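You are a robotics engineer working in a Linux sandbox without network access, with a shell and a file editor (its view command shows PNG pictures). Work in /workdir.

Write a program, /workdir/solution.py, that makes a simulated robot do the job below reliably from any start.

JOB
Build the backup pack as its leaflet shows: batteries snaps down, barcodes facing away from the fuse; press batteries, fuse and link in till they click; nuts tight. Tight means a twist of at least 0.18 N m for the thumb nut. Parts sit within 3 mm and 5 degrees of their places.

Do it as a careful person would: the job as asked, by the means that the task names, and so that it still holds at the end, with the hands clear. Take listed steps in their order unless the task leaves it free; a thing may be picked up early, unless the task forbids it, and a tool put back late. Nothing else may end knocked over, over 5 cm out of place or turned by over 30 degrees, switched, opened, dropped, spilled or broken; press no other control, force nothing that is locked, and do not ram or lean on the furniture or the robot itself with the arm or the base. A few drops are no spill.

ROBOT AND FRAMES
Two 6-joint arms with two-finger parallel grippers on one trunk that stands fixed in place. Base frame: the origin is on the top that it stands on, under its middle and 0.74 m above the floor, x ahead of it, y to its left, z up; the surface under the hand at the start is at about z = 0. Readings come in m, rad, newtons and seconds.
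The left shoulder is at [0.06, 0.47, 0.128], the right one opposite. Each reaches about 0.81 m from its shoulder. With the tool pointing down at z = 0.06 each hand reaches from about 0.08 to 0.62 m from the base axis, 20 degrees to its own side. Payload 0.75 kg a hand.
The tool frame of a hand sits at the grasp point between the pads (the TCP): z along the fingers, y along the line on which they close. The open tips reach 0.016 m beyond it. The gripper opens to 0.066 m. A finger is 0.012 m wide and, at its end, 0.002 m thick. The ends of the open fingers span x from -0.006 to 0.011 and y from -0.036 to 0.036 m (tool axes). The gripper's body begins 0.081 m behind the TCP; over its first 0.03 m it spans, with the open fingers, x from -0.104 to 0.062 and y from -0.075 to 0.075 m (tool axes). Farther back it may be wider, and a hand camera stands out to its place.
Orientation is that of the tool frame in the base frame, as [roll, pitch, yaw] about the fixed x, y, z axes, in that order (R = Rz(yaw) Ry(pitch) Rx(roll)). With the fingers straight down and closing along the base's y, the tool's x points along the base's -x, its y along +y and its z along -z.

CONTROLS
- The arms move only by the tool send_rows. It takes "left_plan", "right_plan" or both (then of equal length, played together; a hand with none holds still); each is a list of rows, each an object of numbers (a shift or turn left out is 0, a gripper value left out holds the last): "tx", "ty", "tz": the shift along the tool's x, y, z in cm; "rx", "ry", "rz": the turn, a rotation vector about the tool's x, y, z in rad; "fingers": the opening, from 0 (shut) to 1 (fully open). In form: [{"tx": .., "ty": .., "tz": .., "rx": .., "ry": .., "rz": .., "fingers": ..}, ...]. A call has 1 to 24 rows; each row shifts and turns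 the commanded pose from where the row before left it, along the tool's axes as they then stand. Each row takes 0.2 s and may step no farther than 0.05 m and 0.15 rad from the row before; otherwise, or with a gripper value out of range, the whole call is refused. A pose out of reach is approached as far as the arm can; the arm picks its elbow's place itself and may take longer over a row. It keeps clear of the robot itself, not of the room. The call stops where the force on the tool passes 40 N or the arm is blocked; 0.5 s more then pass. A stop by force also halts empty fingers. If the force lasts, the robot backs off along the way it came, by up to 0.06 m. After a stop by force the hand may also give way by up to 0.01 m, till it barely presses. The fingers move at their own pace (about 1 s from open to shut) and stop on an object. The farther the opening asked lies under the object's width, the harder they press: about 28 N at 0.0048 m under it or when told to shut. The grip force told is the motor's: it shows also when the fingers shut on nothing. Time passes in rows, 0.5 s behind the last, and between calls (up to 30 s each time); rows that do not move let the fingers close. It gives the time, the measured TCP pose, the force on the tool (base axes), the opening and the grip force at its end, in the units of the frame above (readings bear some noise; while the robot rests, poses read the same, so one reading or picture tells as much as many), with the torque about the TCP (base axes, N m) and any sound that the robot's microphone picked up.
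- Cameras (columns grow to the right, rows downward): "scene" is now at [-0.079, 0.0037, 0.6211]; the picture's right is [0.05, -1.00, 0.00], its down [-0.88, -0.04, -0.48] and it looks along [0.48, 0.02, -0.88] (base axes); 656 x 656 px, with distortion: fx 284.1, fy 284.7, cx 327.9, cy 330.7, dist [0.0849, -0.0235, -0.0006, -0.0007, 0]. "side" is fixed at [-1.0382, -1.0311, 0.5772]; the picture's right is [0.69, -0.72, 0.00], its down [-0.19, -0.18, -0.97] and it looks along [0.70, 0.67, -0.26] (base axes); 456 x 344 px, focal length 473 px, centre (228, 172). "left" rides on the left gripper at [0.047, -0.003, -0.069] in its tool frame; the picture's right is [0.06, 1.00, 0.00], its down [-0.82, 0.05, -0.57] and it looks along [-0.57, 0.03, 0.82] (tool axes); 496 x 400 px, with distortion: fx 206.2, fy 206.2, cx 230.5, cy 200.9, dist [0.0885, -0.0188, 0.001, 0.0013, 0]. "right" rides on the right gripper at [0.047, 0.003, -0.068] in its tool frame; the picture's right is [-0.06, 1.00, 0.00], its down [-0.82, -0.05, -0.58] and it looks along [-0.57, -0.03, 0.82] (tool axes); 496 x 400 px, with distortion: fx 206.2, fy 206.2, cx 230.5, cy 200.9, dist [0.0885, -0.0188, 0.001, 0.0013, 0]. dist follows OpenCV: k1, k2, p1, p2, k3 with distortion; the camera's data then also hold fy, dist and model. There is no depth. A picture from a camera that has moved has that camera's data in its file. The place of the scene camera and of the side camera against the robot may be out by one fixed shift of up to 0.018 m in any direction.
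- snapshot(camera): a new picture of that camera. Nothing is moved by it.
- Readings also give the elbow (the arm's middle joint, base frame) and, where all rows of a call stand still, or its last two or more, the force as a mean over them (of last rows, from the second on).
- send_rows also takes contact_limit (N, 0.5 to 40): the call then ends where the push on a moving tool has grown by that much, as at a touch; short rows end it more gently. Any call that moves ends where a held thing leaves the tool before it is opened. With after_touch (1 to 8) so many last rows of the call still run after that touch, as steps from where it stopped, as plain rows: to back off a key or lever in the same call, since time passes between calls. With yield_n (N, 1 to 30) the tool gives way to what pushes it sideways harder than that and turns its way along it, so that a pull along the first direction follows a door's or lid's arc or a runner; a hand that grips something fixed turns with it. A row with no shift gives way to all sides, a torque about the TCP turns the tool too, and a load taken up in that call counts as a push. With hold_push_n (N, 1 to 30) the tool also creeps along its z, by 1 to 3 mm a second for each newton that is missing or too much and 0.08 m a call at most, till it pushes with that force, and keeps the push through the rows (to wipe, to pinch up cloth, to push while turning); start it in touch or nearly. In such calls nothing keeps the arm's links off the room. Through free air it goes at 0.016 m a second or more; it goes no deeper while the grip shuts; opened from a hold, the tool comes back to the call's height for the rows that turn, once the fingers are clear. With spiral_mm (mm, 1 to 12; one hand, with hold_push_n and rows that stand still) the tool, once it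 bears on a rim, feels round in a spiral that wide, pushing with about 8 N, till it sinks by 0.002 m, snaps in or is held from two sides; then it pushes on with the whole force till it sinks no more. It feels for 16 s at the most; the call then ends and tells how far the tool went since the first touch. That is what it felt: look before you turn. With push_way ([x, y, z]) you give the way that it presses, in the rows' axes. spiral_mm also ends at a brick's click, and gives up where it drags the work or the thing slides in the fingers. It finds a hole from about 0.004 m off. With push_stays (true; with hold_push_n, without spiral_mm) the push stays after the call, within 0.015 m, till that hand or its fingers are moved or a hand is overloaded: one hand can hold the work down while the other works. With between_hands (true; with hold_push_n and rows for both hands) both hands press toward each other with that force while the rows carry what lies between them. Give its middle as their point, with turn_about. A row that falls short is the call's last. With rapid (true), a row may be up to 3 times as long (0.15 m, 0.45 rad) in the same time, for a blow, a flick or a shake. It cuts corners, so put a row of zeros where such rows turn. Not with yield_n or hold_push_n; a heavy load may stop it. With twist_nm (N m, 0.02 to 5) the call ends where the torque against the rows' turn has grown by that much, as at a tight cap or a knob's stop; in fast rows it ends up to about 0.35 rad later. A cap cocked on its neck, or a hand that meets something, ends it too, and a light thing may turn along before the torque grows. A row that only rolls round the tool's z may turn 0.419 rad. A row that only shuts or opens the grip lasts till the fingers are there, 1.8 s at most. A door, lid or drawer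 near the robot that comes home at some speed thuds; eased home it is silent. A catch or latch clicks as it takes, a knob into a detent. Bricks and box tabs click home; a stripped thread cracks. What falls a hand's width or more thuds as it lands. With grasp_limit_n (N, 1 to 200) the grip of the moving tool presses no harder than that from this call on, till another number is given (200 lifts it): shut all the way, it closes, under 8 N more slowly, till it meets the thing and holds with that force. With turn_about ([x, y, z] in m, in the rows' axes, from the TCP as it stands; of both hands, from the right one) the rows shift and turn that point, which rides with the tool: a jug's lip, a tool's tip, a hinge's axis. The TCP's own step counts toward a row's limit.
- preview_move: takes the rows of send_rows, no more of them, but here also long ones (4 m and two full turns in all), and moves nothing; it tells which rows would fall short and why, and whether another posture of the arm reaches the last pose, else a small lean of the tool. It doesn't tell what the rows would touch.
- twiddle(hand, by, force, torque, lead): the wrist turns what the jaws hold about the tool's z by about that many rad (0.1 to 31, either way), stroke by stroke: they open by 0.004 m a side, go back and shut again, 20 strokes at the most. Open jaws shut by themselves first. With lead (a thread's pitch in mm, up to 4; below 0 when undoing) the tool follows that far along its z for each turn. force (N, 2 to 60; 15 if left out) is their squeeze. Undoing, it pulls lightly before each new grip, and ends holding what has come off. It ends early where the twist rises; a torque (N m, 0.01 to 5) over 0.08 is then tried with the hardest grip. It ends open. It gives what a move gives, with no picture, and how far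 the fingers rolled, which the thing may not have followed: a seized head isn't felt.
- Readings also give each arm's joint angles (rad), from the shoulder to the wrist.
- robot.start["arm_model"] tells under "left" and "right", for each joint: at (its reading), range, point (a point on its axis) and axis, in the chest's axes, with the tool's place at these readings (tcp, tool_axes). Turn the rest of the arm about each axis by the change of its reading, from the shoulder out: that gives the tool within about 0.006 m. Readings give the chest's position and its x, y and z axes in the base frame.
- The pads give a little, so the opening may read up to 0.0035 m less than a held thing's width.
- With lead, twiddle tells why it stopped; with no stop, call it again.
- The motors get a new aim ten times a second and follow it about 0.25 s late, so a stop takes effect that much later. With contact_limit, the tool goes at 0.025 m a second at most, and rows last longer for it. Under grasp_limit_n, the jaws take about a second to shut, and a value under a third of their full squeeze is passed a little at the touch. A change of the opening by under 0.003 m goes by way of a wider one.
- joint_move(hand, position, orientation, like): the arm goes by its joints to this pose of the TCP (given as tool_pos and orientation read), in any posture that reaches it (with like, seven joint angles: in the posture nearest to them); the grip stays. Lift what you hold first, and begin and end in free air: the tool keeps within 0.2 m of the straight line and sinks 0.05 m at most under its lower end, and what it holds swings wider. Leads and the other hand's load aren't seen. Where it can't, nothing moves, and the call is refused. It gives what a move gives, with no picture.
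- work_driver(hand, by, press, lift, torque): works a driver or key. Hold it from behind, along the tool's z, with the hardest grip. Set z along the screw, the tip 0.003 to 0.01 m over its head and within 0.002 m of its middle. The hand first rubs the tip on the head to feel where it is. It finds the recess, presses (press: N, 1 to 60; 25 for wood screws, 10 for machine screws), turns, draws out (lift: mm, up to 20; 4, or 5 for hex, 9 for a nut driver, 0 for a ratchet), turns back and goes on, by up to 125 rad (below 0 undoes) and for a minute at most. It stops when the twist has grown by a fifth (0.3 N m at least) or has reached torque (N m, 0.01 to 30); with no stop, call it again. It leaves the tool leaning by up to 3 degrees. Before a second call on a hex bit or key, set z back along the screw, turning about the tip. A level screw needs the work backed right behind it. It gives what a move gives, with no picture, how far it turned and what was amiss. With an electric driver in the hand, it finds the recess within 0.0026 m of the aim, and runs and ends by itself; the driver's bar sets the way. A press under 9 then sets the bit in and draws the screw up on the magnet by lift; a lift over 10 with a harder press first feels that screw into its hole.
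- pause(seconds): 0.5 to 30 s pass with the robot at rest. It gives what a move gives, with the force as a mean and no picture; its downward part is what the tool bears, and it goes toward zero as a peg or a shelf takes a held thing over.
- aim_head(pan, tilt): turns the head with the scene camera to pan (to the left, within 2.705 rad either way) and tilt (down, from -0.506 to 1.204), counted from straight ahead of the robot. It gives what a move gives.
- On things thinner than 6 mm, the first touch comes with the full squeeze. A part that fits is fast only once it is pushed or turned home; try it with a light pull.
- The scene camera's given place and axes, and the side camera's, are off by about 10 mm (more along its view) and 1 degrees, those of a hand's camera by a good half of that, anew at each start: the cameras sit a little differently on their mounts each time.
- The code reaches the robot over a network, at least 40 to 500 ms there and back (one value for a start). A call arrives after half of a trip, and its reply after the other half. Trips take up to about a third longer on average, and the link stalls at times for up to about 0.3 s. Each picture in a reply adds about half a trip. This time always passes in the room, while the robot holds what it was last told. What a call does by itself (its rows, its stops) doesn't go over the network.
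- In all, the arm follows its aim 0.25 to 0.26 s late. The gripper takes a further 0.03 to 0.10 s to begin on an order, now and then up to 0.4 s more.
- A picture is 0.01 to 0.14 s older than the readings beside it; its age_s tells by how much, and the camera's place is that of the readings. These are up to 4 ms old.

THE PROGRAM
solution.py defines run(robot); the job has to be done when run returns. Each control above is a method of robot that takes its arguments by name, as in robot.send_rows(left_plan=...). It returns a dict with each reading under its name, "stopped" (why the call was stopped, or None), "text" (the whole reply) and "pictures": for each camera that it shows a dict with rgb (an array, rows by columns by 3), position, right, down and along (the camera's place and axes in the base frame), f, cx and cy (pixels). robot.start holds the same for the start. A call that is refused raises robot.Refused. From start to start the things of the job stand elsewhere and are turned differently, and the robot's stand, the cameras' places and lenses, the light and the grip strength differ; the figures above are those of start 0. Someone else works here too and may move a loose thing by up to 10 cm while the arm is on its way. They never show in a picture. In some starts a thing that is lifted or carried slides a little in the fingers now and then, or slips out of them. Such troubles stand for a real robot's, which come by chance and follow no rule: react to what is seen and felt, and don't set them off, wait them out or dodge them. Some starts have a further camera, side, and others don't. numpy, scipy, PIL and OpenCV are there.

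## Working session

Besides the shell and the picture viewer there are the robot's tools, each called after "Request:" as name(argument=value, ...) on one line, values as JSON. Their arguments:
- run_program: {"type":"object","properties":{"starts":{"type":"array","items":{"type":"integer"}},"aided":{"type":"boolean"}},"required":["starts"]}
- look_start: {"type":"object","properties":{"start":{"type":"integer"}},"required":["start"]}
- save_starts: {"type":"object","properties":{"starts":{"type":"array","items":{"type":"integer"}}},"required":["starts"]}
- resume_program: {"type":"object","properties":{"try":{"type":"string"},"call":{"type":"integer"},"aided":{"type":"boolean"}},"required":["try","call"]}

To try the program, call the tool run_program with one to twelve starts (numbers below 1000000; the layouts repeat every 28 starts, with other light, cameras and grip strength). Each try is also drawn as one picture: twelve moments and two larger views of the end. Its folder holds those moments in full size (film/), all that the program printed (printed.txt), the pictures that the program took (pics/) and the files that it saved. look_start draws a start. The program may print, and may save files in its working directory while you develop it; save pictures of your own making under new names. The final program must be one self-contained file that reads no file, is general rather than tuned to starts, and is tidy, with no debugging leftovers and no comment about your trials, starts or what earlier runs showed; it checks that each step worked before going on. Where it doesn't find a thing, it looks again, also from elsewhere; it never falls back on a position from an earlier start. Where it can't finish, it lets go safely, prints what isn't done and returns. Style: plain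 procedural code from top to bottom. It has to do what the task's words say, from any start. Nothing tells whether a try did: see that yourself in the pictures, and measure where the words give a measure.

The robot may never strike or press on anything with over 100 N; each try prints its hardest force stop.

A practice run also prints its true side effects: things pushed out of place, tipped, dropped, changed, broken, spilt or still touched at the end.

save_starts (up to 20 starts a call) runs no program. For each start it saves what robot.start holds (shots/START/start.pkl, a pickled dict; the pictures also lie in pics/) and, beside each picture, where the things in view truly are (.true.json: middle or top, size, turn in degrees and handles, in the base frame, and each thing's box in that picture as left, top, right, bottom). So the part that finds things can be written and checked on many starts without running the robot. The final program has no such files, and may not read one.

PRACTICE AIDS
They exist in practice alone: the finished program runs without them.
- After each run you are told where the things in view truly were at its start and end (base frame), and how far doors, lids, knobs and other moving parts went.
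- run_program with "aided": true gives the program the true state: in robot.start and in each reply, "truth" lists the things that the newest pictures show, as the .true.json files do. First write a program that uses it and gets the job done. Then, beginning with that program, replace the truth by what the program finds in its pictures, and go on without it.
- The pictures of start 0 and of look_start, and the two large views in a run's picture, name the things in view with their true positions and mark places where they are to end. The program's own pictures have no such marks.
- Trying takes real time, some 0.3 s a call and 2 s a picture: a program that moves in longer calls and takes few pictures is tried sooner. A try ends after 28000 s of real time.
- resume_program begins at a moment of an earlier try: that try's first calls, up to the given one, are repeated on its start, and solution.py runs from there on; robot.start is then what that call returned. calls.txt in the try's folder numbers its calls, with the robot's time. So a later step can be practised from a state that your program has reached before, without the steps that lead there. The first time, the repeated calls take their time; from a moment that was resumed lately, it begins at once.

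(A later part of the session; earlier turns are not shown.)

Request:
run_program(starts=[100,101,102,103,104,105,106,107], aided=true)

```text
start 100: the program ran to its end; ended at 814 s after 386 calls; force stops 0; side effects: none; picture: runs/035_start100/film.png
truly, at the start (base frame, m): backup pack base middle [0.15, -0.013, 0.043], turned -87.0 degrees; clamp plate middle [0.178, -0.244, 0.028], turned -69.0 degrees; backup battery middle [0.192, 0.348, 0.032], turned -87.0 degrees; backup battery middle [0.195, 0.288, 0.032], turned 93.0 degrees; backup battery middle [0.198, 0.228, 0.032], turned -87.0 degrees; backup battery middle [0.137, 0.345, 0.032], turned 93.0 degrees; backup battery middle [0.14, 0.285, 0.032], turned -87.0 degrees; backup battery middle [0.143, 0.226, 0.032], turned -87.0 degrees; thumb nut middle [0.128, -0.295, 0.016], turned 111.0 degrees; thumb nut middle [0.145, -0.339, 0.016], turned 111.0 degrees; fuse carrier middle [0.093, -0.202, 0.025], turned -69.0 degrees; link plug middle [0.111, -0.25, 0.027], turned 111.0 degrees; backup pack leaflet middle [0.389, -0.057, 0.133], turned -96.0 degrees; battery board middle [0.16, 0.286, 0.011], turned -87.0 degrees; clamp board middle [0.148, -0.256, 0.009], turned -69.0 degrees; vacuum head leaflet middle [0.621, 0.02, 0.133], turned -90.0 degrees
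truly, at the end (base frame, m): backup pack base middle [0.15, -0.014, 0.043], turned -87.0 degrees; clamp plate middle [0.17, -0.013, 0.081], turned -86.0 degrees; backup battery middle [0.189, 0.033, 0.045], turned -87.0 degrees; backup battery middle [0.191, -0.011, 0.045], turned -87.0 degrees; backup battery middle [0.193, -0.055, 0.045], turned -87.0 degrees; backup battery middle [0.146, 0.03, 0.045], turned -87.0 degrees; backup battery middle [0.149, -0.013, 0.045], turned -87.0 degrees; backup battery middle [0.152, -0.057, 0.045], turned -86.0 degrees; thumb nut middle [0.175, -0.094, 0.082], turned -40.0 degrees; thumb nut middle [0.165, 0.069, 0.082], turned 20.0 degrees; fuse carrier middle [0.099, 0.024, 0.038], turned -87.0 degrees; link plug middle [0.103, -0.056, 0.039], turned 94.0 degrees; battery board middle [0.16, 0.287, 0.011], turned -87.0 degrees; clamp board middle [0.148, -0.256, 0.009], turned -69.0 degrees; teal t-shirt middle [0.366, -0.48, 0.011], its own corners (two of the hem, then the upper outer ends) [[0.485, -0.457, 0.013], [0.483, -0.522, 0.009], [0.397, -0.551, 0.009], [0.398, -0.408, 0.011]], the middle of its top edge [0.491, -0.478, 0.008], 28% lying open; yellow t-shirt middle [0.315, 0.52, 0.011], its own corners (two of the hem, then the upper outer ends) [[0.435, 0.543, 0.013], [0.433, 0.478, 0.009], [0.347, 0.449, 0.009], [0.348, 0.592, 0.011]], the middle of its top edge [0.44, 0.522, 0.008], 27% lying open
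The backup pack is built.

start 101: the program ran to its end; ended at 941 s after 492 calls; force stops 0; side effects: none; picture: runs/035_start101/film.png
truly, at the start (base frame, m): backup pack base middle [0.175, 0.001, 0.043], turned -84.0 degrees; clamp plate middle [0.194, -0.235, 0.028], turned -86.0 degrees; backup battery middle [0.195, 0.346, 0.032], turned -94.0 degrees; backup battery middle [0.191, 0.287, 0.032], turned 86.0 degrees; backup battery middle [0.186, 0.227, 0.032], turned -94.0 degrees; backup battery middle [0.141, 0.35, 0.032], turned 86.0 degrees; backup battery middle [0.136, 0.291, 0.032], turned -94.0 degrees; backup battery middle [0.132, 0.231, 0.032], turned -94.0 degrees; thumb nut middle [0.132, -0.27, 0.016], turned 94.0 degrees; thumb nut middle [0.135, -0.317, 0.016], turned 94.0 degrees; fuse carrier middle [0.125, -0.17, 0.025], turned -86.0 degrees; link plug middle [0.128, -0.222, 0.027], turned 94.0 degrees; backup pack leaflet middle [0.389, 0.024, 0.133], turned -93.0 degrees; vacuum head leaflet middle [0.621, 0.02, 0.133], turned -90.0 degrees; battery board middle [0.156, 0.289, 0.011], turned -94.0 degrees; clamp board middle [0.161, -0.238, 0.009], turned -86.0 degrees
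truly, at the end (base frame, m): backup pack base middle [0.175, 0.001, 0.043], turned -84.0 degrees; clamp plate middle [0.195, 0.002, 0.081], turned -84.0 degrees; backup battery middle [0.212, 0.049, 0.045], turned -85.0 degrees; backup battery middle [0.216, 0.005, 0.045], turned -84.0 degrees; backup battery middle [0.221, -0.039, 0.045], turned -85.0 degrees; backup battery middle [0.17, 0.045, 0.045], turned -84.0 degrees; backup battery middle [0.175, 0.001, 0.045], turned -84.0 degrees; backup battery middle [0.179, -0.043, 0.045], turned -84.0 degrees; thumb nut middle [0.204, -0.078, 0.082], turned 25.0 degrees; thumb nut middle [0.187, 0.085, 0.082], turned -93.0 degrees; fuse carrier middle [0.123, 0.036, 0.038], turned -84.0 degrees; link plug middle [0.131, -0.043, 0.04], turned 96.0 degrees; battery board middle [0.156, 0.29, 0.011], turned -94.0 degrees; clamp board middle [0.161, -0.238, 0.009], turned -86.0 degrees; teal t-shirt middle [0.365, -0.481, 0.011], its own corners (two of the hem, then the upper outer ends) [[0.485, -0.457, 0.013], [0.483, -0.522, 0.009], [0.397, -0.551, 0.009], [0.398, -0.408, 0.011]], the middle of its top edge [0.49, -0.478, 0.008], 28% lying open; yellow t-shirt middle [0.315, 0.519, 0.011], its own corners (two of the hem, then the upper outer ends) [[0.435, 0.543, 0.013], [0.433, 0.478, 0.009], [0.347, 0.449, 0.009], [0.348, 0.592, 0.011]], the middle of its top edge [0.44, 0.522, 0.008], 27% lying open
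the battery has not clicked
the nut is not where it was
The backup pack is built.

start 102: the program ran to its end; ended at 702 s after 393 calls; force stops 0; side effects: none; picture: runs/035_start102/film.png
truly, at the start (base frame, m): backup pack base middle [0.176, 0.039, 0.043], turned -93.0 degrees; clamp plate middle [0.192, -0.223, 0.028], turned -86.0 degrees; backup battery middle [0.196, 0.36, 0.032], turned -93.0 degrees; backup battery middle [0.193, 0.3, 0.032], turned 87.0 degrees; backup battery middle [0.189, 0.24, 0.032], turned -93.0 degrees; backup battery middle [0.141, 0.363, 0.032], turned 87.0 degrees; backup battery middle [0.138, 0.303, 0.032], turned -93.0 degrees; backup battery middle [0.134, 0.244, 0.032], turned -93.0 degrees; thumb nut middle [0.13, -0.257, 0.016], turned 94.0 degrees; thumb nut middle [0.133, -0.304, 0.016], turned 94.0 degrees; fuse carrier middle [0.123, -0.157, 0.025], turned -86.0 degrees; link plug middle [0.126, -0.209, 0.027], turned 94.0 degrees; teal t-shirt middle [0.365, -0.481, 0.011], its own corners (two of the hem, then the upper outer ends) [[0.485, -0.457, 0.013], [0.483, -0.522, 0.009], [0.397, -0.551, 0.009], [0.398, -0.408, 0.011]], the middle of its top edge [0.49, -0.478, 0.008], 28% lying open; box leaflet middle [0.621, -0.412, 0.133], turned -90.0 degrees; yellow t-shirt middle [0.315, 0.519, 0.011], its own corners (two of the hem, then the upper outer ends) [[0.435, 0.543, 0.013], [0.433, 0.478, 0.009], [0.347, 0.449, 0.009], [0.348, 0.592, 0.011]], the middle of its top edge [0.44, 0.522, 0.008], 27% lying open; battery board middle [0.158, 0.302, 0.011], turned -93.0 degrees
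truly, at the end (base frame, m): backup pack base middle [0.176, 0.039, 0.043], turned -93.0 degrees; clamp plate middle [0.195, 0.037, 0.081], turned -93.0 degrees; backup battery middle [0.219, 0.081, 0.045], turned -93.0 degrees; backup battery middle [0.217, 0.037, 0.045], turned -93.0 degrees; backup battery middle [0.215, -0.007, 0.045], turned -93.0 degrees; backup battery middle [0.177, 0.083, 0.045], turned -93.0 degrees; backup battery middle [0.175, 0.039, 0.045], turned -93.0 degrees; backup battery middle [0.173, -0.005, 0.045], turned -93.0 degrees; thumb nut middle [0.192, -0.044, 0.082], turned 13.0 degrees; thumb nut middle [0.2, 0.12, 0.082], turned -30.0 degrees; fuse carrier middle [0.129, 0.081, 0.038], turned -93.0 degrees; link plug middle [0.125, 0.001, 0.04], turned 88.0 degrees; battery board middle [0.158, 0.303, 0.011], turned -93.0 degrees; clamp board middle [0.159, -0.225, 0.009], turned -86.0 degrees; teal t-shirt middle [0.365, -0.481, 0.011], its own corners (two of the hem, then the upper outer ends) [[0.485, -0.457, 0.013], [0.483, -0.522, 0.009], [0.397, -0.551, 0.009], [0.398, -0.408, 0.011]], the middle of its top edge [0.49, -0.478, 0.008], 28% lying open; yellow t-shirt middle [0.315, 0.519, 0.011], its own corners (two of the hem, then the upper outer ends) [[0.435, 0.543, 0.013], [0.433, 0.478, 0.009], [0.347, 0.449, 0.009], [0.348, 0.592, 0.011]], the middle of its top edge [0.44, 0.522, 0.008], 27% lying open
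The backup pack is built.

start 103: the program ran to its end; ended at 701 s after 399 calls; force stops 0; side effects: none; picture: runs/035_start103/film.png
truly, at the start (base frame, m): backup pack base middle [0.204, -0.025, 0.043], turned -89.0 degrees; clamp plate middle [0.195, -0.253, 0.028], turned -93.0 degrees; backup battery middle [0.188, 0.363, 0.032], turned -86.0 degrees; backup battery middle [0.192, 0.303, 0.032], turned 94.0 degrees; backup battery middle [0.197, 0.243, 0.032], turned -86.0 degrees; backup battery middle [0.133, 0.358, 0.032], turned 94.0 degrees; backup battery middle [0.138, 0.299, 0.032], turned -86.0 degrees; backup battery middle [0.142, 0.239, 0.032], turned -86.0 degrees; thumb nut middle [0.128, -0.28, 0.016], turned 87.0 degrees; thumb nut middle [0.126, -0.327, 0.016], turned 87.0 degrees; fuse carrier middle [0.133, -0.18, 0.025], turned -93.0 degrees; link plug middle [0.131, -0.232, 0.027], turned 87.0 degrees; backup pack leaflet middle [0.401, 0.03, 0.133], turned -89.0 degrees; battery board middle [0.157, 0.3, 0.011], turned -86.0 degrees; clamp board middle [0.162, -0.251, 0.009], turned -93.0 degrees; vacuum head leaflet middle [0.621, 0.02, 0.133], turned -90.0 degrees
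truly, at the end (base frame, m): backup pack base middle [0.204, -0.025, 0.043], turned -89.0 degrees; clamp plate middle [0.224, -0.025, 0.081], turned -89.0 degrees; backup battery middle [0.244, 0.02, 0.045], turned -88.0 degrees; backup battery middle [0.245, -0.024, 0.045], turned -88.0 degrees; backup battery middle [0.246, -0.068, 0.045], turned -88.0 degrees; backup battery middle [0.202, 0.019, 0.045], turned -89.0 degrees; backup battery middle [0.203, -0.025, 0.045], turned -88.0 degrees; backup battery middle [0.204, -0.069, 0.045], turned -89.0 degrees; thumb nut middle [0.226, -0.107, 0.082], turned -30.0 degrees; thumb nut middle [0.222, 0.057, 0.082], turned -165.0 degrees; fuse carrier middle [0.154, 0.014, 0.038], turned -89.0 degrees; link plug middle [0.156, -0.066, 0.039], turned 91.0 degrees; battery board middle [0.157, 0.301, 0.011], turned -86.0 degrees; clamp board middle [0.162, -0.251, 0.009], turned -93.0 degrees; teal t-shirt middle [0.366, -0.48, 0.011], its own corners (two of the hem, then the upper outer ends) [[0.485, -0.457, 0.013], [0.483, -0.522, 0.009], [0.397, -0.551, 0.009], [0.398, -0.408, 0.011]], the middle of its top edge [0.491, -0.478, 0.008], 28% lying open; yellow t-shirt middle [0.315, 0.52, 0.011], its own corners (two of the hem, then the upper outer ends) [[0.435, 0.543, 0.013], [0.433, 0.478, 0.009], [0.347, 0.449, 0.009], [0.348, 0.592, 0.011]], the middle of its top edge [0.44, 0.522, 0.008], 27% lying open
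The backup pack is built.

start 104: the program ran to its end; ended at 712 s after 389 calls; force stops 0; side effects: none; picture: runs/035_start104/film.png
truly, at the start (base frame, m): backup pack base middle [0.15, 0.049, 0.043], turned -98.0 degrees; clamp plate middle [0.167, -0.241, 0.028], turned -88.0 degrees; backup battery middle [0.194, 0.366, 0.032], turned -92.0 degrees; backup battery middle [0.192, 0.306, 0.032], turned 88.0 degrees; backup battery middle [0.189, 0.246, 0.032], turned -92.0 degrees; backup battery middle [0.139, 0.368, 0.032], turned 88.0 degrees; backup battery middle [0.137, 0.308, 0.032], turned -92.0 degrees; backup battery middle [0.134, 0.248, 0.032], turned -92.0 degrees; thumb nut middle [0.103, -0.273, 0.016], turned 92.0 degrees; thumb nut middle [0.104, -0.32, 0.016], turned 92.0 degrees; fuse carrier middle [0.1, -0.173, 0.025], turned -88.0 degrees; link plug middle [0.101, -0.225, 0.027], turned 92.0 degrees; teal t-shirt middle [0.365, -0.481, 0.011], its own corners (two of the hem, then the upper outer ends) [[0.485, -0.457, 0.013], [0.483, -0.522, 0.009], [0.397, -0.551, 0.009], [0.398, -0.408, 0.011]], the middle of its top edge [0.49, -0.478, 0.008], 28% lying open; yellow t-shirt middle [0.315, 0.519, 0.011], its own corners (two of the hem, then the upper outer ends) [[0.435, 0.543, 0.013], [0.433, 0.478, 0.009], [0.347, 0.449, 0.009], [0.348, 0.592, 0.011]], the middle of its top edge [0.44, 0.522, 0.008], 27% lying open; box leaflet middle [0.621, -0.412, 0.133], turned -90.0 degrees; battery board middle [0.157, 0.308, 0.011], turned -92.0 degrees
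truly, at the end (base frame, m): backup pack base middle [0.15, 0.049, 0.043], turned -98.0 degrees; clamp plate middle [0.169, 0.047, 0.081], turned -98.0 degrees; backup battery middle [0.197, 0.087, 0.045], turned -98.0 degrees; backup battery middle [0.191, 0.043, 0.045], turned -98.0 degrees; backup battery middle [0.155, 0.093, 0.045], turned -98.0 degrees; backup battery middle [0.149, 0.049, 0.045], turned -99.0 degrees; backup battery middle [0.143, 0.005, 0.045], turned -98.0 degrees; thumb nut middle [0.159, -0.035, 0.082], turned -95.0 degrees; thumb nut middle [0.181, 0.127, 0.082], turned -46.0 degrees; fuse carrier middle [0.107, 0.095, 0.038], turned -97.0 degrees; link plug middle [0.096, 0.016, 0.039], turned 83.0 degrees; battery board middle [0.156, 0.308, 0.011], turned -92.0 degrees; clamp board middle [0.134, -0.242, 0.009], turned -88.0 degrees; yellow t-shirt middle [0.315, 0.519, 0.011], its own corners (two of the hem, then the upper outer ends) [[0.435, 0.543, 0.013], [0.433, 0.478, 0.009], [0.347, 0.449, 0.009], [0.348, 0.592, 0.011]], the middle of its top edge [0.44, 0.522, 0.008], 27% lying open; teal t-shirt middle [0.365, -0.481, 0.011], its own corners (two of the hem, then the upper outer ends) [[0.485, -0.457, 0.013], [0.483, -0.522, 0.009], [0.397, -0.551, 0.009], [0.398, -0.408, 0.011]], the middle of its top edge [0.49, -0.478, 0.008], 28% lying open; backup pack leaflet middle [0.369, 0.033, 0.133], turned -93.0 degrees
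The backup pack is built.

start 105: the program ran to its end; ended at 1061 s after 648 calls; force stops 0; side effects: none; picture: runs/035_start105/film.png
truly, at the start (base frame, m): backup pack base middle [0.165, 0.004, 0.043], turned -68.0 degrees; clamp plate middle [0.193, -0.235, 0.028], turned -90.0 degrees; backup battery middle [0.195, 0.35, 0.032], turned -90.0 degrees; backup battery middle [0.195, 0.29, 0.032], turned 90.0 degrees; backup battery middle [0.195, 0.23, 0.032], turned -90.0 degrees; backup battery middle [0.14, 0.35, 0.032], turned 90.0 degrees; backup battery middle [0.14, 0.29, 0.032], turned -90.0 degrees; backup battery middle [0.14, 0.23, 0.032], turned -90.0 degrees; thumb nut middle [0.128, -0.265, 0.016], turned 90.0 degrees; thumb nut middle [0.128, -0.312, 0.016], turned 90.0 degrees; fuse carrier middle [0.128, -0.165, 0.025], turned -90.0 degrees; link plug middle [0.128, -0.217, 0.027], turned 90.0 degrees; backup pack leaflet middle [0.4, -0.011, 0.133], turned -92.0 degrees; yellow t-shirt middle [0.315, 0.519, 0.011], its own corners (two of the hem, then the upper outer ends) [[0.435, 0.543, 0.013], [0.433, 0.478, 0.009], [0.347, 0.449, 0.009], [0.348, 0.592, 0.011]], the middle of its top edge [0.44, 0.522, 0.008], 27% lying open; clamp board middle [0.16, -0.235, 0.009], turned -90.0 degrees; vacuum head leaflet middle [0.621, 0.02, 0.133], turned -90.0 degrees
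truly, at the end (base frame, m): backup pack base middle [0.165, 0.004, 0.043], turned -67.0 degrees; clamp plate middle [0.183, 0.01, 0.081], turned -67.0 degrees; backup battery middle [0.186, 0.06, 0.045], turned -68.0 degrees; backup battery middle [0.203, 0.02, 0.045], turned -68.0 degrees; backup battery middle [0.22, -0.021, 0.045], turned -67.0 degrees; backup battery middle [0.147, 0.044, 0.045], turned -68.0 degrees; backup battery middle [0.164, 0.004, 0.045], turned -68.0 degrees; backup battery middle [0.181, -0.037, 0.045], turned -67.0 degrees; thumb nut middle [0.215, -0.064, 0.082], turned 11.0 degrees; thumb nut middle [0.152, 0.087, 0.082], turned 62.0 degrees; fuse carrier middle [0.104, 0.022, 0.038], turned 112.0 degrees; link plug middle [0.134, -0.053, 0.04], turned 112.0 degrees; battery board middle [0.16, 0.291, 0.011], turned -90.0 degrees; clamp board middle [0.16, -0.235, 0.009], turned -90.0 degrees; yellow t-shirt middle [0.315, 0.519, 0.011], its own corners (two of the hem, then the upper outer ends) [[0.435, 0.543, 0.013], [0.433, 0.478, 0.009], [0.347, 0.449, 0.009], [0.348, 0.592, 0.011]], the middle of its top edge [0.44, 0.522, 0.008], 27% lying open; teal t-shirt middle [0.365, -0.481, 0.011], its own corners (two of the hem, then the upper outer ends) [[0.485, -0.457, 0.013], [0.483, -0.522, 0.009], [0.397, -0.551, 0.009], [0.398, -0.408, 0.011]], the middle of its top edge [0.49, -0.478, 0.008], 28% lying open
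the nut is not tight
the right hand can't get to its place
the base is not in sight
The backup pack is built.

start 106: the program ran to its end; ended at 657 s after 370 calls; force stops 0; side effects: none; picture: runs/035_start106/film.png
truly, at the start (base frame, m): backup pack base middle [0.146, 0.025, 0.043], turned -89.0 degrees; clamp plate middle [0.161, -0.229, 0.028], turned -62.0 degrees; backup battery middle [0.195, 0.35, 0.032], turned -90.0 degrees; backup battery middle [0.195, 0.29, 0.032], turned 90.0 degrees; backup battery middle [0.195, 0.23, 0.032], turned -90.0 degrees; backup battery middle [0.14, 0.35, 0.032], turned 90.0 degrees; backup battery middle [0.14, 0.29, 0.032], turned -90.0 degrees; backup battery middle [0.14, 0.23, 0.032], turned -90.0 degrees; thumb nut middle [0.118, -0.286, 0.016], turned 118.0 degrees; thumb nut middle [0.14, -0.327, 0.016], turned 118.0 degrees; fuse carrier middle [0.071, -0.198, 0.025], turned -62.0 degrees; link plug middle [0.095, -0.244, 0.027], turned 118.0 degrees; backup pack leaflet middle [0.388, -0.05, 0.133], turned -84.0 degrees; yellow t-shirt middle [0.315, 0.519, 0.011], its own corners (two of the hem, then the upper outer ends) [[0.435, 0.543, 0.013], [0.433, 0.478, 0.009], [0.347, 0.449, 0.009], [0.348, 0.592, 0.011]], the middle of its top edge [0.44, 0.522, 0.008], 27% lying open; vacuum head leaflet middle [0.621, 0.02, 0.133], turned -90.0 degrees; clamp board middle [0.132, -0.244, 0.009], turned -62.0 degrees
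truly, at the end (base frame, m): backup pack base middle [0.146, 0.025, 0.043], turned -89.0 degrees; clamp plate middle [0.167, 0.025, 0.081], turned -89.0 degrees; backup battery middle [0.187, 0.026, 0.045], turned -89.0 degrees; backup battery middle [0.188, -0.018, 0.045], turned -89.0 degrees; backup battery middle [0.145, 0.069, 0.045], turned -89.0 degrees; backup battery middle [0.145, 0.025, 0.045], turned -89.0 degrees; backup battery middle [0.146, -0.019, 0.045], turned -89.0 degrees; thumb nut middle [0.167, -0.057, 0.082], turned 18.0 degrees; thumb nut middle [0.165, 0.107, 0.082], turned -174.0 degrees; fuse carrier middle [0.097, 0.064, 0.038], turned -89.0 degrees; link plug middle [0.098, -0.016, 0.04], turned 92.0 degrees; battery board middle [0.16, 0.29, 0.011], turned -90.0 degrees; clamp board middle [0.132, -0.245, 0.009], turned -62.0 degrees; teal t-shirt middle [0.365, -0.481, 0.011], its own corners (two of the hem, then the upper outer ends) [[0.485, -0.457, 0.013], [0.483, -0.522, 0.009], [0.397, -0.551, 0.009], [0.398, -0.408, 0.011]], the middle of its top edge [0.49, -0.478, 0.008], 28% lying open; yellow t-shirt middle [0.315, 0.519, 0.011], its own corners (two of the hem, then the upper outer ends) [[0.435, 0.543, 0.013], [0.433, 0.478, 0.009], [0.347, 0.449, 0.009], [0.348, 0.592, 0.011]], the middle of its top edge [0.44, 0.522, 0.008], 27% lying open; backup pack leaflet middle [0.388, -0.05, 0.133], turned -84.0 degrees
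The backup pack is built.

start 107: the program ran to its end; ended at 748 s after 381 calls; force stops 0; side effects: none; picture: runs/035_start107/film.png
truly, at the start (base frame, m): backup pack base middle [0.153, 0.023, 0.043], turned -77.0 degrees; clamp plate middle [0.164, -0.239, 0.028], turned -97.0 degrees; backup battery middle [0.195, 0.35, 0.032], turned -90.0 degrees; backup battery middle [0.195, 0.29, 0.032], turned 90.0 degrees; backup battery middle [0.195, 0.23, 0.032], turned -90.0 degrees; backup battery middle [0.14, 0.35, 0.032], turned 90.0 degrees; backup battery middle [0.14, 0.29, 0.032], turned -90.0 degrees; backup battery middle [0.14, 0.23, 0.032], turned -90.0 degrees; thumb nut middle [0.096, -0.262, 0.016], turned 83.0 degrees; thumb nut middle [0.091, -0.308, 0.016], turned 83.0 degrees; fuse carrier middle [0.108, -0.162, 0.025], turned -97.0 degrees; link plug middle [0.102, -0.214, 0.027], turned 83.0 degrees; backup pack leaflet middle [0.374, -0.028, 0.133], turned -87.0 degrees; yellow t-shirt middle [0.315, 0.519, 0.011], its own corners (two of the hem, then the upper outer ends) [[0.435, 0.543, 0.013], [0.433, 0.478, 0.009], [0.347, 0.449, 0.009], [0.348, 0.592, 0.011]], the middle of its top edge [0.44, 0.522, 0.008], 27% lying open; clamp board middle [0.131, -0.236, 0.009], turned -97.0 degrees; vacuum head leaflet middle [0.621, 0.02, 0.133], turned -90.0 degrees
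truly, at the end (base frame, m): backup pack base middle [0.152, 0.022, 0.043], turned -78.0 degrees; clamp plate middle [0.171, 0.025, 0.081], turned -78.0 degrees; backup battery middle [0.183, 0.073, 0.045], turned -78.0 degrees; backup battery middle [0.192, 0.03, 0.045], turned -78.0 degrees; backup battery middle [0.201, -0.013, 0.045], turned -78.0 degrees; backup battery middle [0.142, 0.065, 0.045], turned -78.0 degrees; backup battery middle [0.151, 0.022, 0.045], turned -79.0 degrees; backup battery middle [0.159, -0.021, 0.045], turned -79.0 degrees; thumb nut middle [0.188, -0.055, 0.082], turned -75.0 degrees; thumb nut middle [0.155, 0.106, 0.082], turned 61.0 degrees; fuse carrier middle [0.096, 0.051, 0.038], turned -78.0 degrees; link plug middle [0.112, -0.027, 0.039], turned 102.0 degrees; battery board middle [0.16, 0.291, 0.011], turned -90.0 degrees; clamp board middle [0.131, -0.237, 0.009], turned -96.0 degrees; teal t-shirt middle [0.365, -0.481, 0.011], its own corners (two of the hem, then the upper outer ends) [[0.485, -0.457, 0.013], [0.483, -0.522, 0.009], [0.397, -0.551, 0.009], [0.398, -0.408, 0.011]], the middle of its top edge [0.49, -0.478, 0.008], 28% lying open; yellow t-shirt middle [0.315, 0.519, 0.011], its own corners (two of the hem, then the upper outer ends) [[0.435, 0.543, 0.013], [0.433, 0.478, 0.009], [0.347, 0.449, 0.009], [0.348, 0.592, 0.011]], the middle of its top edge [0.44, 0.522, 0.008], 27% lying open
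The backup pack is built.
```

```bash
cd /workdir; ls runs | tail -15; wc -l src/*; cat dev/mk.sh; grep -n -E "TROUBLE|stroke|nut at|SEATED|FOUND" runs/035_start105/log.txt | cut -c1-220 | tail -70
```

```text
033_start20
034_start10
034_start14
034_start17
034_start22
034_start3
034_start9
035_start100
035_start101
035_start102
035_start103
035_start104
035_start105
035_start106
035_start107
   72 src/a_head.py
   93 src/b_solid.py
   53 src/c_models.py
  220 src/d_vision.py
   58 src/e_fingers.py
  207 src/f_loose.py
  300 src/g_arm.py
  172 src/h_look.py
  219 src/i_plan.py
  315 src/j_handle.py
  281 src/k_job.py
 1990 total
#!/bin/bash
# mk.sh X.py [state.pkl]
cd /workdir; cat src/[a-z]_*.py dev/$1 dev/rec.py > solution.py
if [ -n "$2" ]; then echo "BLOB='$(base64 -w0 $2)'" >> solution.py; fi
python3 -m py_compile solution.py
55:  49   78.8  SEATED battery [ 0.03 -0.04 -0.03 -0.01 -0.1   0.03] TRUE [0.203, 0.019, 0.045] yaw -68.0 tilt 0 foot 21
75:  67  106.0  SEATED battery [ 0.24 -0.13 -0.03 -0.18 -0.2   0.12] TRUE [0.186, 0.06, 0.045] yaw -68.0 tilt 1 foot 21
98:  87  133.1  SEATED battery [ 0.55  0.07 -0.04  0.07  0.6  -0.02] TRUE [0.22, -0.022, 0.046] yaw -67.0 tilt 2 foot 21
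130: 111  165.3  SEATED battery [-0.37 -0.22 -0.03 -0.02 -0.54 -0.05] TRUE [0.163, 0.004, 0.045] yaw -68.0 tilt 1 foot 21
154: 134  214.2  SEATED battery [-0.14  0.07 -0.03 -0.14 -0.07  0.19] TRUE [0.147, 0.044, 0.045] yaw -68.0 tilt 1 foot 21
176: 153  247.5  SEATED battery [-0.89  0.63  0.01 -0.29 -0.6   0.27] TRUE [0.181, -0.037, 0.046] yaw -67.0 tilt 2 foot 21
202: 181  286.2  SEATED plate [ 0.07 -0.1   0.03 -0.4  -0.03 -0.02] TRUE [0.182, 0.01, 0.082] yaw -68.0 tilt 0 foot 70
214: 194  310.8  stroke True 1.995 7.157 [-0.04 -0.14  7.31] 26.6 0.06
215: 200  322.0  stroke True 5.673 6.254 [-0.04  0.56  5.71] 26.2 0.04
218: 205  329.4  nut at [82.02 20.02 81.44] TRUE [0.214, -0.065, 0.087] yaw -12.0 tilt 0 foot 80
223: 214  344.5  stroke True 5.66 5.535 [-0.3   0.59  6.4 ] 24.5 0.04
224: 220  355.8  stroke True 5.665 4.633 [-0.6   1.99  4.3 ] 24.5 0.05
225: 226  368.5  stroke True 5.661 3.732 [-0.5   1.49  3.2 ] 24.5 0.04
226: 232  380.3  stroke True 5.674 2.829 [-0.6   2.29  1.9 ] 24.6 0.04
227: 238  392.4  stroke True 5.662 1.928 [-0.5   2.19  2.1 ] 24.7 0.07
229: 244  403.7  stroke False 3.595 1.356 [-7.7  -3.61  1.2 ] 23.3 -0.18
232: 249  408.2  nut at [81.98 20.11 76.58] TRUE [0.215, -0.064, 0.082] yaw 15.0 tilt 0 foot 75
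238: 258  420.8  stroke False 0.343 1.528 [1.55 1.57 3.1 ] 24.4 -0.17
241: 264  430.7  nut at [82.03 20.06 76.64] TRUE [0.215, -0.064, 0.082] yaw 15.0 tilt 0 foot 75
247: 272  441.6  stroke False 0.578 1.552 [ 1.81 -0.25  2.24] 24.4 -0.46
250: 277  446.6  nut at [82.   20.05 76.64] TRUE [0.215, -0.064, 0.082] yaw 11.0 tilt 0 foot 75
256: 285  458.5  stroke False 0.668 1.538 [-8.85  2.69  1.27] 22.9 -0.36
259: 290  463.7  nut at [82.01 20.05 76.62] TRUE [0.215, -0.064, 0.082] yaw 8.0 tilt 0 foot 75
265: 298  472.8  stroke False 0.042 1.616 [2.35 1.33 2.08] 25.4 -0.11
268: 303  476.9  nut at [82.02 20.04 76.72] TRUE [0.215, -0.064, 0.082] yaw 8.0 tilt 0 foot 75
274: 311  486.4  stroke False 0.067 1.711 [-2.51 -0.55  1.87] 24.9 -0.09
277: 316  490.6  nut at [82.03 20.05 76.76] TRUE [0.215, -0.064, 0.082] yaw 8.0 tilt 0 foot 75
283: 324  499.6  stroke False 0.046 1.755 [0.35 0.68 1.29] 25.5 -0.09
286: 329  503.7  nut at [82.02 20.05 76.74] TRUE [0.215, -0.064, 0.082] yaw 8.0 tilt 0 foot 75
292: 337  512.9  stroke False 0.047 1.728 [2.19 1.62 2.29] 25.1 -0.13
295: 342  517.0  nut at [82.02 20.05 76.75] TRUE [0.215, -0.064, 0.082] yaw 8.0 tilt 0 foot 75
301: 350  528.0  stroke False 0.7 1.638 [-0.34  0.17  1.21] 24.4 -0.15
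304: 355  533.1  nut at [82.01 20.08 76.59] TRUE [0.215, -0.064, 0.082] yaw 7.0 tilt 0 foot 75
310: 363  542.4  stroke False 0.068 1.575 [0.66 0.71 0.53] 25.7 -0.1
313: 368  546.5  nut at [82.01 20.05 76.67] TRUE [0.215, -0.064, 0.082] yaw 7.0 tilt 0 foot 75
319: 376  556.8  stroke False 0.293 1.627 [-5.36  0.31  1.9 ] 24.3 -0.48
322: 381  561.4  nut at [82.03 20.05 76.67] TRUE [0.215, -0.064, 0.082] yaw 11.0 tilt 0 foot 75
327: 387  568.5  TROUBLE the nut is not tight
335: 396  588.2  stroke False 0.235 1.588 [3.49 1.5  1.77] 25.2 -0.41
338: 401  592.5  nut at [81.76 19.97 75.48] TRUE [0.215, -0.064, 0.082] yaw 10.0 tilt 0 foot 75
343: 405  598.4  TROUBLE the right hand can't get to its place
351: 415  621.4  stroke True 0.445 0.465 [-0.81 -0.61 -0.5 ] 25.5 0.08
353: 421  630.8  stroke False 0.399 0.401 [-0.41  1.49 -0.3 ] 24.3 -0.12
356: 427  643.2  nut at [81.88 20.05 75.76] TRUE [0.215, -0.064, 0.082] yaw 10.0 tilt 0 foot 75
362: 436  655.1  stroke False 0.332 0.707 [-3.32 -2.81  0.29] 24.5 -0.49
365: 441  662.6  nut at [81.96 20.05 75.9 ] TRUE [0.215, -0.064, 0.082] yaw 10.0 tilt 0 foot 75
413: 500  777.5  stroke True 4.519 5.626 [ 0.44  0.39 10.3 ] 26.2 0.05
414: 506  789.2  stroke True 5.676 4.723 [-0.16  1.19  7.4 ] 24.8 0.09
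417: 512  800.9  nut at [-82.77  20.02  81.05] TRUE [0.152, 0.087, 0.088] yaw 147.0 tilt 0 foot 80
419: 518  811.3  stroke True 5.668 5.148 [0.64 0.67 3.32] 24.9 0.05
420: 524  824.1  stroke True 5.689 4.243 [ 1.44 -0.23  4.22] 24.8 0.07
421: 530  836.4  stroke True 5.675 3.34 [ 1.64 -0.33  3.12] 24.6 0.02
422: 536  848.4  stroke True 5.671 2.437 [1.34 0.17 2.42] 24.6 0.05
423: 542  860.3  stroke True 5.681 1.533 [ 3.94 -2.73  0.02] 24.3 0.08
424: 550  881.1  stroke True 5.67 0.631 [ 2.54 -0.83  0.32] 24.3 0.35
426: 556  889.7  stroke False 0.174 0.603 [-0.06 -2.53  0.12] 24.3 -0.12
429: 561  895.4  nut at [-82.12  20.09  75.65] TRUE [0.152, 0.087, 0.082] yaw 64.0 tilt 0 foot 75
432: 566  902.8  stroke False 0.533 0.567 [-1.8   0.11  0.51] 24.1 -0.14
435: 571  907.7  nut at [-82.09  20.02  75.79] TRUE [0.152, 0.087, 0.082] yaw 62.0 tilt 0 foot 75
449: 584  928.5  TROUBLE the base is not in sight
472: 606  979.8  FOUND fuse parts board [ 197.53 -175.81   26.16] [-0.01  0.01  1.  ] TRUE [0.196, -0.164, 0.025] yaw 0.0 tilt 0 foot 8
491: 627 1023.0  SEATED fuse [-0.   -0.04 -0.02 -0.16  0.07  0.03] TRUE [0.104, 0.022, 0.038] yaw 112.0 tilt 1 foot 21
512: 647 1055.5  SEATED link [ 0.23 -0.22  0.05 -0.11 -0.1  -0.04] TRUE [0.134, -0.053, 0.04] yaw 112.0 tilt 3 foot 20
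```

```bash
cd /workdir; grep -n -E "TROUBLE|stroke|nut at|SEATED" runs/035_start101/log.txt | cut -c1-220 | tail -50; cat runs/035_start101/printed.txt | tail; cat runs/035_start105/printed.txt | tail
```

```text
55:  50   79.1  SEATED battery [-0.09 -0.36 -0.04 -0.02 -0.39  0.22] TRUE [0.216, 0.006, 0.045] yaw -84.0 tilt 1 foot 21
82:  70  108.8  SEATED battery [-0.03 -0.1  -0.03  0.04  0.04 -0.06] TRUE [0.212, 0.049, 0.045] yaw -85.0 tilt 0 foot 21
100:  85  131.3  SEATED battery [ 0.14 -0.2  -0.03 -0.07 -0.2  -0.32] TRUE [0.221, -0.038, 0.045] yaw -85.0 tilt 0 foot 21
127: 105  161.1  SEATED battery [ 0.02 -0.09 -0.03  0.02  0.09  0.01] TRUE [0.174, 0.001, 0.045] yaw -84.0 tilt 0 foot 21
151: 129  202.6  TROUBLE the battery has not clicked
226: 205  395.8  SEATED battery [ 0.27 -0.07 -0.02  0.02  0.11 -0.03] TRUE [0.17, 0.045, 0.045] yaw -84.0 tilt 1 foot 21
244: 221  422.4  SEATED battery [ 0.13  0.37  0.01 -0.21 -0.17 -0.05] TRUE [0.179, -0.043, 0.045] yaw -84.0 tilt 1 foot 21
263: 240  451.4  SEATED plate [ 0.24 -0.1   0.01 -0.15  0.13  0.22] TRUE [0.195, 0.002, 0.082] yaw -84.0 tilt 0 foot 70
283: 261  485.7  stroke True 1.689 7.044 [ 0.33 -0.24  6.87] 26.1 0.1
284: 267  497.1  stroke True 5.687 6.139 [0.43 1.26 6.57] 24.9 0.07
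287: 272  504.1  nut at [81.95 20.03 81.05] TRUE [0.204, -0.078, 0.087] yaw -17.0 tilt 0 foot 80
289: 278  516.2  stroke True 5.69 5.146 [0.32 0.86 4.63] 24.8 0.03
290: 284  527.9  stroke True 5.68 4.242 [0.22 0.96 3.93] 24.9 0.07
291: 290  539.5  stroke True 5.669 3.34 [0.02 0.76 3.13] 24.5 0.04
292: 296  550.8  stroke True 5.677 2.436 [0.02 0.66 1.43] 24.8 0.05
293: 302  562.0  stroke True 5.686 1.531 [-0.28  0.36  1.13] 24.6 0.07
295: 309  579.8  stroke False 3.774 0.931 [-4.88 -1.04 -0.47] 24.3 -0.3
298: 314  584.4  nut at [81.99 20.   76.03] TRUE [0.204, -0.078, 0.082] yaw 28.0 tilt 0 foot 75
301: 319  592.3  stroke False 0.363 0.977 [-5.47  1.09  0.24] 24.3 -0.1
304: 324  596.9  nut at [82.   20.02 76.04] TRUE [0.204, -0.078, 0.082] yaw 25.0 tilt 0 foot 75
313: 330  624.5  TROUBLE the nut is not where it was
360: 386  754.6  stroke True 4.164 4.972 [ 1.05 -0.59  3.97] 24.6 0.05
361: 392  765.8  stroke True 5.667 4.07 [ 1.25 -0.39  5.07] 24.6 0.03
364: 398  777.2  nut at [-82.24  20.19  79.63] TRUE [0.187, 0.085, 0.087] yaw 105.0 tilt 0 foot 79
366: 404  788.0  stroke True 5.673 3.724 [ 0.77 -0.62  5.84] 24.8 -0.02
367: 410  799.0  stroke True 5.685 2.819 [ 1.07 -1.02  4.44] 24.7 0.05
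368: 416  810.4  stroke True 5.68 1.915 [ 0.77 -1.02  3.94] 24.6 0.06
369: 422  821.5  stroke True 5.673 1.012 [ 1.37 -1.82  1.94] 24.7 0.09
370: 430  842.0  stroke True 5.689 0.107 [ 0.57 -0.92  0.74] 24.2 0.02
372: 436  854.4  stroke False 1.41 0 [-5.83 -1.62 -0.26] 24.1 -0.11
375: 441  858.8  nut at [-82.13  20.17  75.21] TRUE [0.187, 0.085, 0.082] yaw -88.0 tilt 0 foot 75
378: 446  866.7  stroke False 0.537 0.121 [ 1.47 -0.11  0.65] 24.4 -0.32
381: 451  871.7  nut at [-82.06  20.13  75.34] TRUE [0.187, 0.085, 0.082] yaw -93.0 tilt 0 foot 75
404: 474  906.7  SEATED fuse [-0.16 -0.07 -0.04  0.08 -0.02  0.34] TRUE [0.123, 0.036, 0.038] yaw -84.0 tilt 1 foot 21
422: 491  935.3  SEATED link [-0.02 -0.16 -0.03  0.01 -0.43  0.01] TRUE [0.131, -0.043, 0.04] yaw 96.0 tilt 1 foot 21
the battery has not clicked
the nut is not where it was
The backup pack is built.
the nut is not tight
the right hand can't get to its place
the base is not in sight
The backup pack is built.
```

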